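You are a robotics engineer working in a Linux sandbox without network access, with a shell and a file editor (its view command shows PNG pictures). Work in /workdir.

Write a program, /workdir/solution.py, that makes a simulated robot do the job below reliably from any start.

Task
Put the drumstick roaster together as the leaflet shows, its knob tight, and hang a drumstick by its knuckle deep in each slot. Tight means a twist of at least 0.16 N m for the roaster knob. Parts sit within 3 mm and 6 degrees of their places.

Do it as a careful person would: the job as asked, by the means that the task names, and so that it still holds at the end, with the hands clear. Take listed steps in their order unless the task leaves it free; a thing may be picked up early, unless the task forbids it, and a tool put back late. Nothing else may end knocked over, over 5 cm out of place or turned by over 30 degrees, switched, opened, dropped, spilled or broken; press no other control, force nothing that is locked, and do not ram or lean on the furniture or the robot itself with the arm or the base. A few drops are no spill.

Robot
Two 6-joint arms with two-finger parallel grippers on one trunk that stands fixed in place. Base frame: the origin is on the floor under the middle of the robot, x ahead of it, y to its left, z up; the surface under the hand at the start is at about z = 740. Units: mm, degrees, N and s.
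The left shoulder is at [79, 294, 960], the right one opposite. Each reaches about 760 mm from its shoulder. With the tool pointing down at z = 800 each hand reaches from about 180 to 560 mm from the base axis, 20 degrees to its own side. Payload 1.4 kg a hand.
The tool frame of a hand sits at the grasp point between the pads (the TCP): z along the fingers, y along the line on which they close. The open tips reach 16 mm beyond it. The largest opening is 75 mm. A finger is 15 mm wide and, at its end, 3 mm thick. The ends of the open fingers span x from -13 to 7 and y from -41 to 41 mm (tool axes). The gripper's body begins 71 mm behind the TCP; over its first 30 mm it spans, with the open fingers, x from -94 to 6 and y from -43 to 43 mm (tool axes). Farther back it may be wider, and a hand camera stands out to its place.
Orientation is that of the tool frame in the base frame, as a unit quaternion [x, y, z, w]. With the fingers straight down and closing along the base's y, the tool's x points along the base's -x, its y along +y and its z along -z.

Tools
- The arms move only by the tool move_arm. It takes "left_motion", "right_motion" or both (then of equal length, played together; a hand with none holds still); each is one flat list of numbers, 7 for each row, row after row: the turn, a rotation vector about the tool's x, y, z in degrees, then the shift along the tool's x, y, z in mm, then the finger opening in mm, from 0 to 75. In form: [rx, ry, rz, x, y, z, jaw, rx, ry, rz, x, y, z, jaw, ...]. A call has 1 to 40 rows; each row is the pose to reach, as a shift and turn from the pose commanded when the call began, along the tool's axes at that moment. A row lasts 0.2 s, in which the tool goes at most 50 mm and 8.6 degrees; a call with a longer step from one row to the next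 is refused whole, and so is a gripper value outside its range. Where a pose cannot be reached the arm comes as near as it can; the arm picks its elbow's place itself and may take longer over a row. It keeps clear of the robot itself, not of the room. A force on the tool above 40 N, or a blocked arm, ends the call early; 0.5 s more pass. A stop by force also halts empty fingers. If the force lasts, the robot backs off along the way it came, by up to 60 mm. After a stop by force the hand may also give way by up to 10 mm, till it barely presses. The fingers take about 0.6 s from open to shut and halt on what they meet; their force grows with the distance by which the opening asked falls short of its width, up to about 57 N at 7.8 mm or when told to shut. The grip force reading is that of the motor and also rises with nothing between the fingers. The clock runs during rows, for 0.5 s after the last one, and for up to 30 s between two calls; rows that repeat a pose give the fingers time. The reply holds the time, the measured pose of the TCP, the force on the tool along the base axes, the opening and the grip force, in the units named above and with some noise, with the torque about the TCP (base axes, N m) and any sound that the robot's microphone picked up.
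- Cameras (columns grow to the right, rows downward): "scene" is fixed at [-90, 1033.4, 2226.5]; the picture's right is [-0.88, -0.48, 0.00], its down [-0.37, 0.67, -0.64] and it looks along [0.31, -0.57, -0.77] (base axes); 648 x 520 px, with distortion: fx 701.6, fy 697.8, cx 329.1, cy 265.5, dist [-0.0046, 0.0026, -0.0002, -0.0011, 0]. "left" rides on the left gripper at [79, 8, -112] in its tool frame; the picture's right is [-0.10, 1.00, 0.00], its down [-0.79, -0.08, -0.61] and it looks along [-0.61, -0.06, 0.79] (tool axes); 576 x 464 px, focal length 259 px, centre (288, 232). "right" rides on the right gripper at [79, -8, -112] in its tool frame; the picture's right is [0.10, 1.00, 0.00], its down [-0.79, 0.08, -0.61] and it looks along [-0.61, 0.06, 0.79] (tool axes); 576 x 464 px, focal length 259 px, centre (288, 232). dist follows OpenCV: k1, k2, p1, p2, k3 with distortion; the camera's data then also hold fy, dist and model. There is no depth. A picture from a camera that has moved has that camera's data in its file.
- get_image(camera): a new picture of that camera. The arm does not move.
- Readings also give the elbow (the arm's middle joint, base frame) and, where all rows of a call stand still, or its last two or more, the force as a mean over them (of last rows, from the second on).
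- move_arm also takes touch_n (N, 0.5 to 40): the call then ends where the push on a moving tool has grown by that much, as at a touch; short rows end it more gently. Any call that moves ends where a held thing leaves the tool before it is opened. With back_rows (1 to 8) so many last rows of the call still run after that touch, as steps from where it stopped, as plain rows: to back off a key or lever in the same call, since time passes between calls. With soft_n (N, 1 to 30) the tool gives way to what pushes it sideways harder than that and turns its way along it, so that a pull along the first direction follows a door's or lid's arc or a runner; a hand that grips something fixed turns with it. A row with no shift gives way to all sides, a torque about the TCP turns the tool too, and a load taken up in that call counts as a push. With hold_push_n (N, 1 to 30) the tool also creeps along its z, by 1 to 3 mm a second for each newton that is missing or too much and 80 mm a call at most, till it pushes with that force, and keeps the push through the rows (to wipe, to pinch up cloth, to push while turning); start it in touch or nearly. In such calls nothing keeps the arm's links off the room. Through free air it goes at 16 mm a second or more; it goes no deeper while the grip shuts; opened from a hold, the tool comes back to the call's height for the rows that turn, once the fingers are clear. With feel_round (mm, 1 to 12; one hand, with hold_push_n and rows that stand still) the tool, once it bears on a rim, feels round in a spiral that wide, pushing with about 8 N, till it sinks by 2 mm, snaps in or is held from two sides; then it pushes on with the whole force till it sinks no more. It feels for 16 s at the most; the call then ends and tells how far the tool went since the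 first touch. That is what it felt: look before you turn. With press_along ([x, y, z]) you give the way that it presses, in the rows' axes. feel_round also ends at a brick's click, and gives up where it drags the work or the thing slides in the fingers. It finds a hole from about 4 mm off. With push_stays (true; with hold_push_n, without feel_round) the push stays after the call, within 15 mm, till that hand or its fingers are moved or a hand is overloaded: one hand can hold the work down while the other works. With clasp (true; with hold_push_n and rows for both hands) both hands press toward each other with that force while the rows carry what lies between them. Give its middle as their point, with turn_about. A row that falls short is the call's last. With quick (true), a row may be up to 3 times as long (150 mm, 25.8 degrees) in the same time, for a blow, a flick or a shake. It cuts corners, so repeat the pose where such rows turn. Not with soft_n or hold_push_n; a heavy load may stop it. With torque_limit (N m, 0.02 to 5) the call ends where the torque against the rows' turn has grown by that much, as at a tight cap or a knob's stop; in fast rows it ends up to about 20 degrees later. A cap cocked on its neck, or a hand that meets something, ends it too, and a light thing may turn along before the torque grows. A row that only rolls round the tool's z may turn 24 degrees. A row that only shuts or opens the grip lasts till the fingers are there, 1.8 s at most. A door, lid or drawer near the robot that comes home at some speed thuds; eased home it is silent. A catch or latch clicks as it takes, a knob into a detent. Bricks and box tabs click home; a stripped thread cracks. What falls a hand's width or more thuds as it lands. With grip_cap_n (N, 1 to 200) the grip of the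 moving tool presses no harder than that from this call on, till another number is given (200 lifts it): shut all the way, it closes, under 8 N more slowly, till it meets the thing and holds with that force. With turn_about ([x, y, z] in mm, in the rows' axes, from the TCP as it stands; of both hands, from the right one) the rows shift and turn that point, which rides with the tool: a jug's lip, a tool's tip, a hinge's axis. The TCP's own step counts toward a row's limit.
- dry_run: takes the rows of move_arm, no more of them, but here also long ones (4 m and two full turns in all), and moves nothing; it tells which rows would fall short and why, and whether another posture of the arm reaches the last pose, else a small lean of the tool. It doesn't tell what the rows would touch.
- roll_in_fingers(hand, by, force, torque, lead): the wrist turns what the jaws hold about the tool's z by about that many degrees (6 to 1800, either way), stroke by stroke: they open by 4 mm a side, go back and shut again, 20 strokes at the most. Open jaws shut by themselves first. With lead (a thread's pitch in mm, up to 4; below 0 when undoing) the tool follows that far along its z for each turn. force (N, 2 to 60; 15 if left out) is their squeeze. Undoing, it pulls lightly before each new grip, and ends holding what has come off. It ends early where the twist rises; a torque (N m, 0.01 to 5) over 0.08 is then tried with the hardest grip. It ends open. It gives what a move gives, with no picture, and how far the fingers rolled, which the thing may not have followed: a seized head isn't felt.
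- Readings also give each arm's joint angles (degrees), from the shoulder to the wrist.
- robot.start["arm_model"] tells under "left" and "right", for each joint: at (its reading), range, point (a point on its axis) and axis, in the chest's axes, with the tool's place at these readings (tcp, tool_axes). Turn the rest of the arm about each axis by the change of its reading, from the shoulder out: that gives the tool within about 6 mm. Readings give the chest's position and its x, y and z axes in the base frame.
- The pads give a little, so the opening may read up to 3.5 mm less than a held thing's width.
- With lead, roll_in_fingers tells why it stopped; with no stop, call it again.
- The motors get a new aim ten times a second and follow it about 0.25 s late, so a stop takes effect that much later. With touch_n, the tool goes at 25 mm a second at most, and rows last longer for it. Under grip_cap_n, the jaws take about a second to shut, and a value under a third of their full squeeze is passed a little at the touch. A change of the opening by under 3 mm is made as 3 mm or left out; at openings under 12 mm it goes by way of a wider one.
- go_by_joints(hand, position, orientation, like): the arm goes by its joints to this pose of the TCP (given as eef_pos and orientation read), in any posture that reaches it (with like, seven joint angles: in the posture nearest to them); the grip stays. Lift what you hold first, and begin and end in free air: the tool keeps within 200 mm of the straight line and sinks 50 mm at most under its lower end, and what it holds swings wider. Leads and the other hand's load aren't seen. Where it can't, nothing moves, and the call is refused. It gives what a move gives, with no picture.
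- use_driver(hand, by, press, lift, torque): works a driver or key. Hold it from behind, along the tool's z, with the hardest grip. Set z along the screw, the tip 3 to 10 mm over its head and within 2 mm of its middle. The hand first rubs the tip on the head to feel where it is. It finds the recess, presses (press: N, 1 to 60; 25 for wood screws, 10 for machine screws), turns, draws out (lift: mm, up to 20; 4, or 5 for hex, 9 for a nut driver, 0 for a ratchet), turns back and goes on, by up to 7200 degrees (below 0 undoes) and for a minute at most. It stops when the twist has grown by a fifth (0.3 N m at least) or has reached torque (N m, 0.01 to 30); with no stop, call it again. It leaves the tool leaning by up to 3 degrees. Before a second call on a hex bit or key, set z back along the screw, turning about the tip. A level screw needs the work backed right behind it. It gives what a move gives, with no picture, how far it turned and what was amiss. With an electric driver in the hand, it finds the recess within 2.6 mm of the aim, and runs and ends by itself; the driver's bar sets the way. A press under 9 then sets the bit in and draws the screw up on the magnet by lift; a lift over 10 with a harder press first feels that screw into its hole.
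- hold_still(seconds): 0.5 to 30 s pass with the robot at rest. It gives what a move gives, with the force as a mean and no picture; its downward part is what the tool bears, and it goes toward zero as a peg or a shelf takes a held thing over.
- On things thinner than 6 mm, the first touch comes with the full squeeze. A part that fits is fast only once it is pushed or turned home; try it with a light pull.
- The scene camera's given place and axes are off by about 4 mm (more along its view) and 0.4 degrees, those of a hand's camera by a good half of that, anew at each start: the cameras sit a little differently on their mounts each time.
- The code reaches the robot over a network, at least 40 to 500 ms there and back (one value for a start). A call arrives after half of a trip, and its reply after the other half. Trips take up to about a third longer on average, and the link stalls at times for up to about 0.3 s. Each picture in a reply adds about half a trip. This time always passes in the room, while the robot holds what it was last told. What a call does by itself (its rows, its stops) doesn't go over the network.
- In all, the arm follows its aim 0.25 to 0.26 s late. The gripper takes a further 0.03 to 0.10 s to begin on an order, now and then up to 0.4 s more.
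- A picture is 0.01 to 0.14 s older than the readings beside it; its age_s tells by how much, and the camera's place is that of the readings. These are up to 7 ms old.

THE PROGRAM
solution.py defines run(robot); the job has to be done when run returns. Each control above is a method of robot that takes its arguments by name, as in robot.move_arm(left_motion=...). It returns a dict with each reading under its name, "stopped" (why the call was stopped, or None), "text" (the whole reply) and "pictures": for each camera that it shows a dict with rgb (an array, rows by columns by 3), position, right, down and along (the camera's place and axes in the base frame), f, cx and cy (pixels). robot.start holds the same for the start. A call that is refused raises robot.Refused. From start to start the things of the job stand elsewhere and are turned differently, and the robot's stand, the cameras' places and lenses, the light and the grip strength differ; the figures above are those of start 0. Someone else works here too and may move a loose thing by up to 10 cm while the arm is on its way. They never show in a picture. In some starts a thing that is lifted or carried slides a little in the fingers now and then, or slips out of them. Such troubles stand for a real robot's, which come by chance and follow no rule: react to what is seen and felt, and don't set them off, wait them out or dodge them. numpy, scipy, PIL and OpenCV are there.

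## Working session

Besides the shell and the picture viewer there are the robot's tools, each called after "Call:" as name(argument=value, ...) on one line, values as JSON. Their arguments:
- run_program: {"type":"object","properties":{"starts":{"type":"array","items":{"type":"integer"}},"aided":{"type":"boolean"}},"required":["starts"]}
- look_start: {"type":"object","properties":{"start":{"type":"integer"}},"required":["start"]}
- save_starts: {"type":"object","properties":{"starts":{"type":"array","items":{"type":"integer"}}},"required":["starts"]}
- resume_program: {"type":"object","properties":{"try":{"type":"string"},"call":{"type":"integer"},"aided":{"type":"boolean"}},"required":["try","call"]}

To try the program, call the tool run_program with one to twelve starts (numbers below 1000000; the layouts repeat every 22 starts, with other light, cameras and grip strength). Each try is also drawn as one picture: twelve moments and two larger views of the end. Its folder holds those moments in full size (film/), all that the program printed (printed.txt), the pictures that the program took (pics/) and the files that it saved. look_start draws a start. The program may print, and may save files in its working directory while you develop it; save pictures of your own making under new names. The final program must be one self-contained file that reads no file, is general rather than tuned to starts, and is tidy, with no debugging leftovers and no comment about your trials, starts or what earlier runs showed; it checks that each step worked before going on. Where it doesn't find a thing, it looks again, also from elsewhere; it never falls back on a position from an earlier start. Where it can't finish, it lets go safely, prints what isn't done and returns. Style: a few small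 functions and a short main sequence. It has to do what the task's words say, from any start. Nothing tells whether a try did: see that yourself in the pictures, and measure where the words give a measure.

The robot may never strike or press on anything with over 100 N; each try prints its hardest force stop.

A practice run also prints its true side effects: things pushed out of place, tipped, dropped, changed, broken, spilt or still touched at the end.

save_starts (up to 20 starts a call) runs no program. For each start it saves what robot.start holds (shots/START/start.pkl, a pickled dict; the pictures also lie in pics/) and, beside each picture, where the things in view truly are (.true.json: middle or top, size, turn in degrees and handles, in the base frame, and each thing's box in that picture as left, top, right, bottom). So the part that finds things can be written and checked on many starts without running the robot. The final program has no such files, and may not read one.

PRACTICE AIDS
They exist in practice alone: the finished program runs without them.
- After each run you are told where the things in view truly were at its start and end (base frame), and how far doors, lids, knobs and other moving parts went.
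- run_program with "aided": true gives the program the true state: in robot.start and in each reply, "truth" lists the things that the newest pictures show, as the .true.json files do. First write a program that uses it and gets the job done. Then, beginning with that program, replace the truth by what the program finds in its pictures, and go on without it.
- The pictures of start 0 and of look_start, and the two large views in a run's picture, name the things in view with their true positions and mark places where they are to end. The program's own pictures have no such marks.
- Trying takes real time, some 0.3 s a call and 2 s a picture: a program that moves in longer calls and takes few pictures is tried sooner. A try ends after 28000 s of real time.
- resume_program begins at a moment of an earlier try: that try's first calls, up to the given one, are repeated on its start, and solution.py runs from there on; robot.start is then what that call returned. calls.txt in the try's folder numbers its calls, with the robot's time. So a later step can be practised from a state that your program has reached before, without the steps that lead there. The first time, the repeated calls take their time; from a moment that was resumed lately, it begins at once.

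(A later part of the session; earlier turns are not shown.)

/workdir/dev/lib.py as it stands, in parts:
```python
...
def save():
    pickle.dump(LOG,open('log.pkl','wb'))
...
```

```bash
cd /workdir; md5sum solution.py runs/054_start*/solution.py runs/055_start*/solution.py | cut -c1-32 | sort | uniq -c; sed -n 1848,1898p solution.py; echo ---; grep -c "held thing left" runs/05[45]_start*/printed.txt; echo ---; grep -niE "trial|start [0-9]|earlier run|debug|todo|truth|\bopen\(|pickle" solution.py | head
```

```text
     13 8ee201709ec828bfb75c5b1b6cbf35e7
def stroke(arm, tools, force, torque, pace, back=0):
    """Grip the knob and turn it through these poses; tells whether the twist grew by `torque` on the way.

    If so, the knob is turned `back`, and takes the post along to the middle of its play."""
    arm.settle(tools[0], size=2.4, within=(1.5, 2), tries=2)
    arm.grip(0, grip_cap_n=force)
    if abs(arm.width - GRIPS[KNOB][1]) > 3.5:
        raise Trouble("the fingers didn't close well on the knob")
    try:
        arm.slide(*tools[1:], pace=pace, torque_limit=torque)
        stopped = False
    except Trouble as stop:
        if "torque" not in str(stop):
            raise
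        stopped = True
    if stopped and back:
        arm.slide(about(apply(arm.tool, PAD * UP), spin(back)) @ arm.tool, pace=4)
    reached = np.argmin([norm(difference(tool, arm.tool)[3:]) for tool in tools])
    arm.grip(50)
    arm.slide(*tools[reached::-1], pace=30)
    return stopped


def knob_is_down(cell, arm):
    knob, wheel = cell.the(KNOB), cell.the(WHEEL)
    knob.pose = wheel.pose @ pose(21.5 * UP)
    look_with_both(cell, arm, [knob, wheel], [own_spread(knob, 1, 3, 1, 1), base_spread(wheel)])
    check(knob)
    return apply(inverse(wheel.pose), knob.place)[2] < 21.5


def tighten(cell, arm):
    """Screw the knob down till the twist rises, and then turn it tight with a firm grip."""
    wheel = cell.the(WHEEL)
    tools = stroke_poses(arm, wheel)
    above = tools @ pose(-40 * UP)
    above = above[joint_room(arm.chain.solve(above) - arm.chain.errors[:6]).argmax()]
    arm.grip(50)
    cell.go(arm, above)
    watch(cell, cell.other(arm), cell.the(KNOB).middle, (0, 0, 0), arm.solve(tools[::3]))
    knob_is_down(cell, arm)
    tools = stroke_poses(arm, wheel)
    arm.slide(above @ pose(40 * UP), *tools[len(tools) // 2::-1], pace=20)
    for _ in range(300 // (len(tools) - 1)):
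        if stroke(arm, tools, 18, 0.14, 30) and knob_is_down(cell, arm) and stroke(arm, tools[:5], 25, 0.3, 8, back=5):
            cell.tight = True
            break
    arm.slide(*tools[:len(tools) // 2], above, pace=20)
    if not cell.tight:
        raise Trouble("the knob doesn't get tight")
    sight_roaster(cell, arm)
---
runs/054_start1043/printed.txt:0
runs/054_start1050/printed.txt:1
runs/054_start1057/printed.txt:0
runs/054_start1064/printed.txt:0
runs/054_start1071/printed.txt:0
runs/054_start1078/printed.txt:0
runs/055_start1085/printed.txt:2
runs/055_start1092/printed.txt:0
runs/055_start1099/printed.txt:4
runs/055_start1106/printed.txt:1
runs/055_start1113/printed.txt:0
runs/055_start1125/printed.txt:0
---
```

View /workdir/runs/055_start1106/film.png

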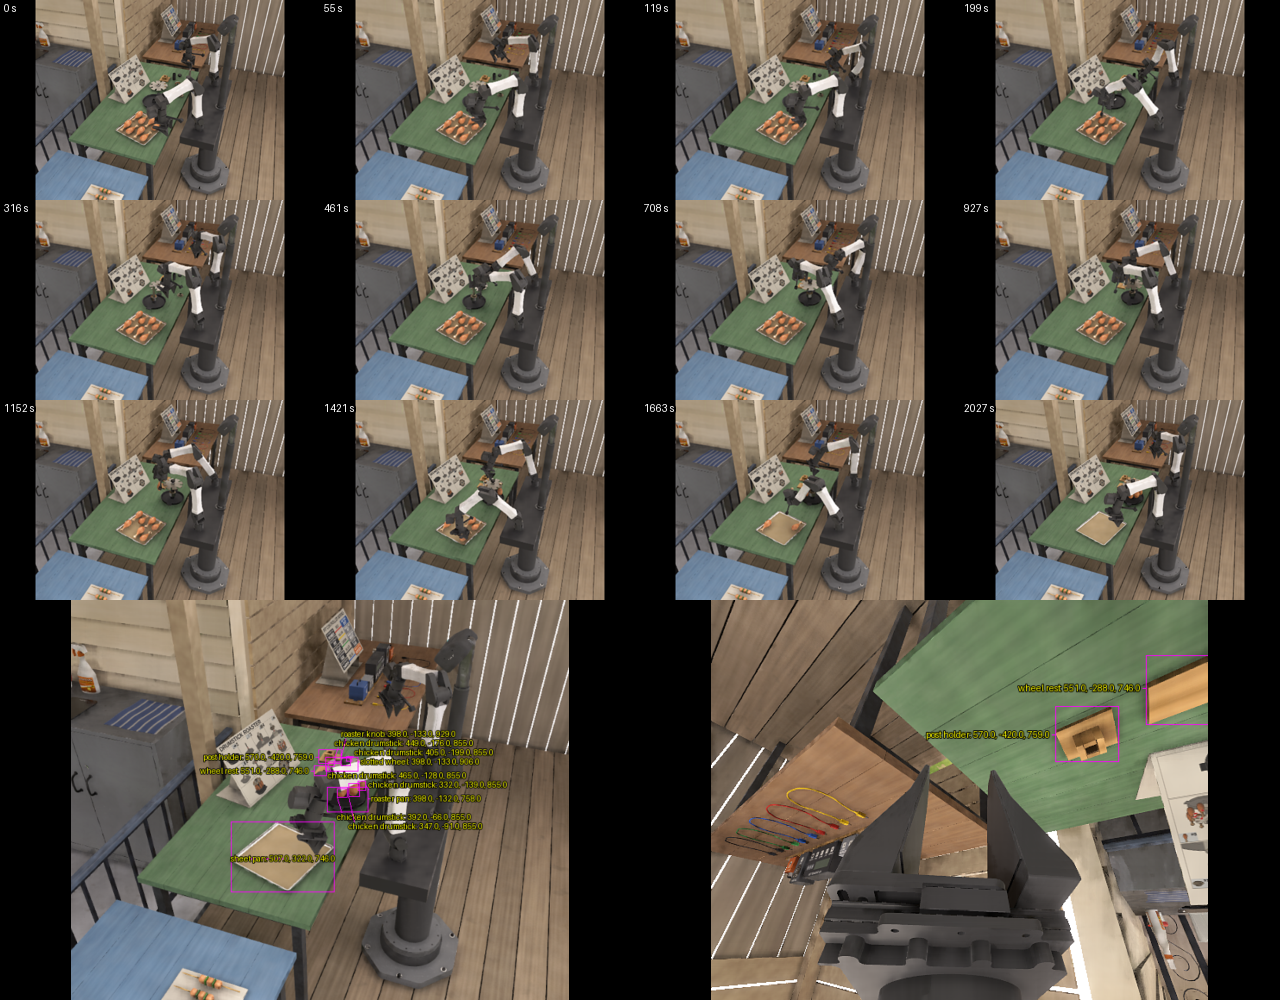

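View /workdir/runs/055_start1099/film.png

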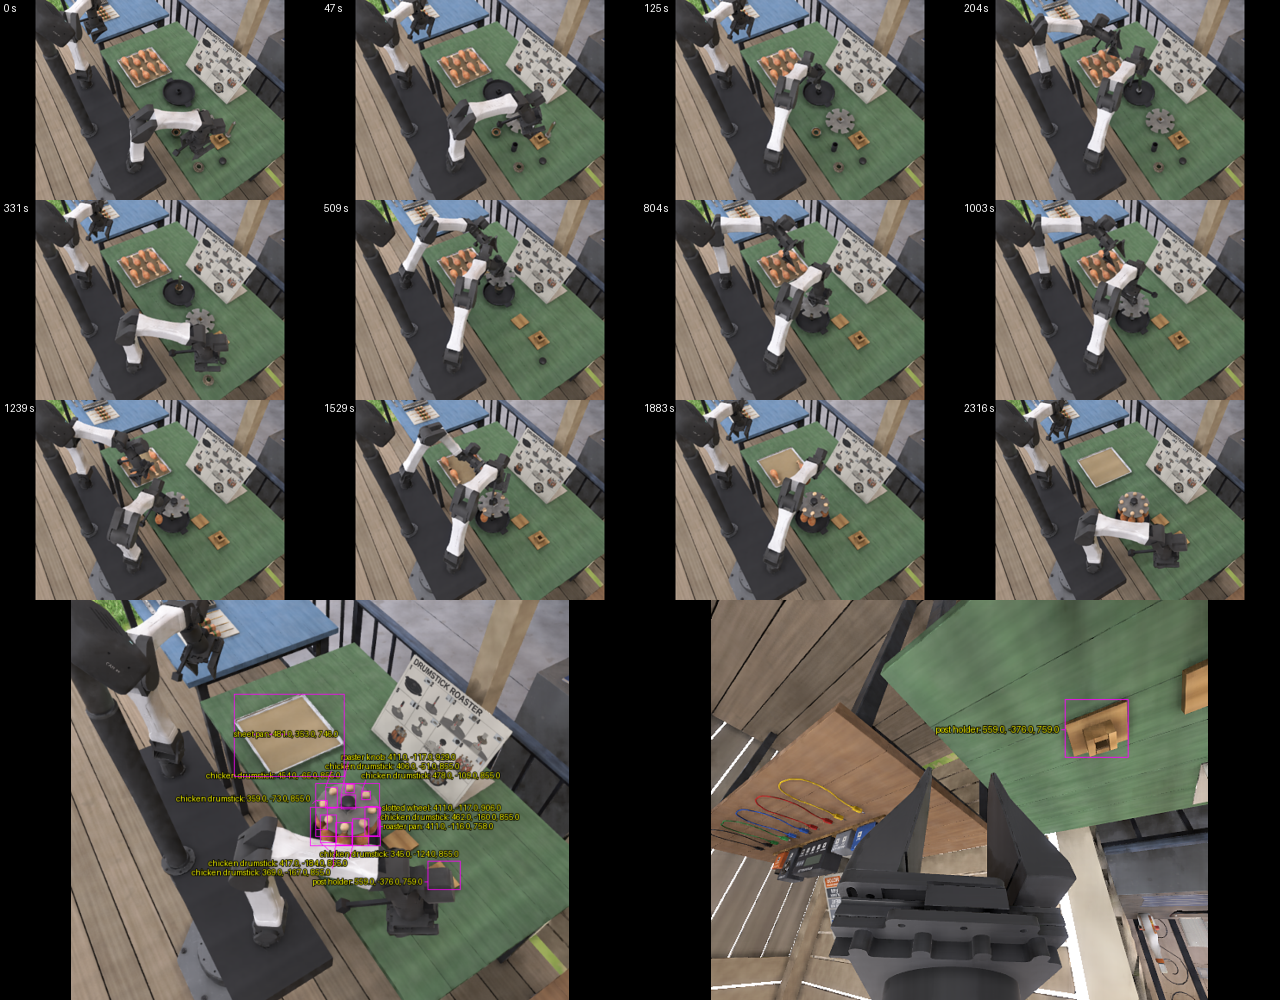

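```bash
cd /workdir; python - <<'E'
import glob
from PIL import Image
fs=sorted(glob.glob('runs/055_start1106/pics/*left*.png')+glob.glob('runs/055_start1106/pics/*left*.jpg'))
print(len(fs), fs[:1], fs[-1:])
n=len(fs); pick=[fs[int(n*f)] for f in (.16,.2,.24,.28,.32,.36,.42,.5,.6)]
im=Image.new('RGB',(3*432,3*348))
for i,f in enumerate(pick): im.paste(Image.open(f).resize((432,348)),(i%3*432,i//3*348))
im.save('viz/tube1106.png')
E
```

```text
85 ['runs/055_start1106/pics/000_left.png'] ['runs/055_start1106/pics/843_left.png']
```

View /workdir/viz/tube1106.png

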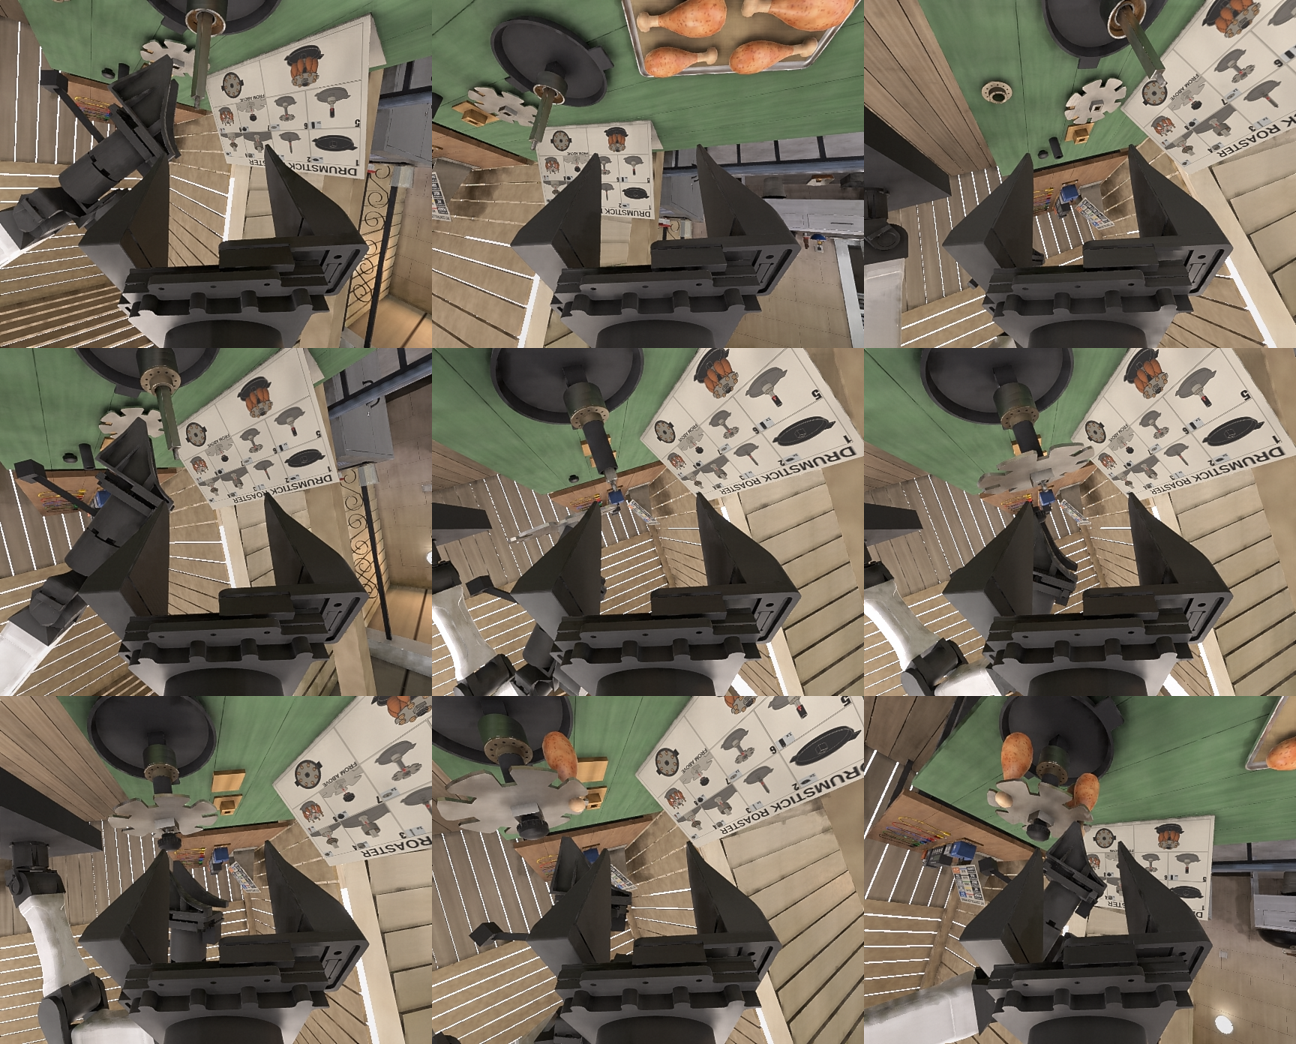

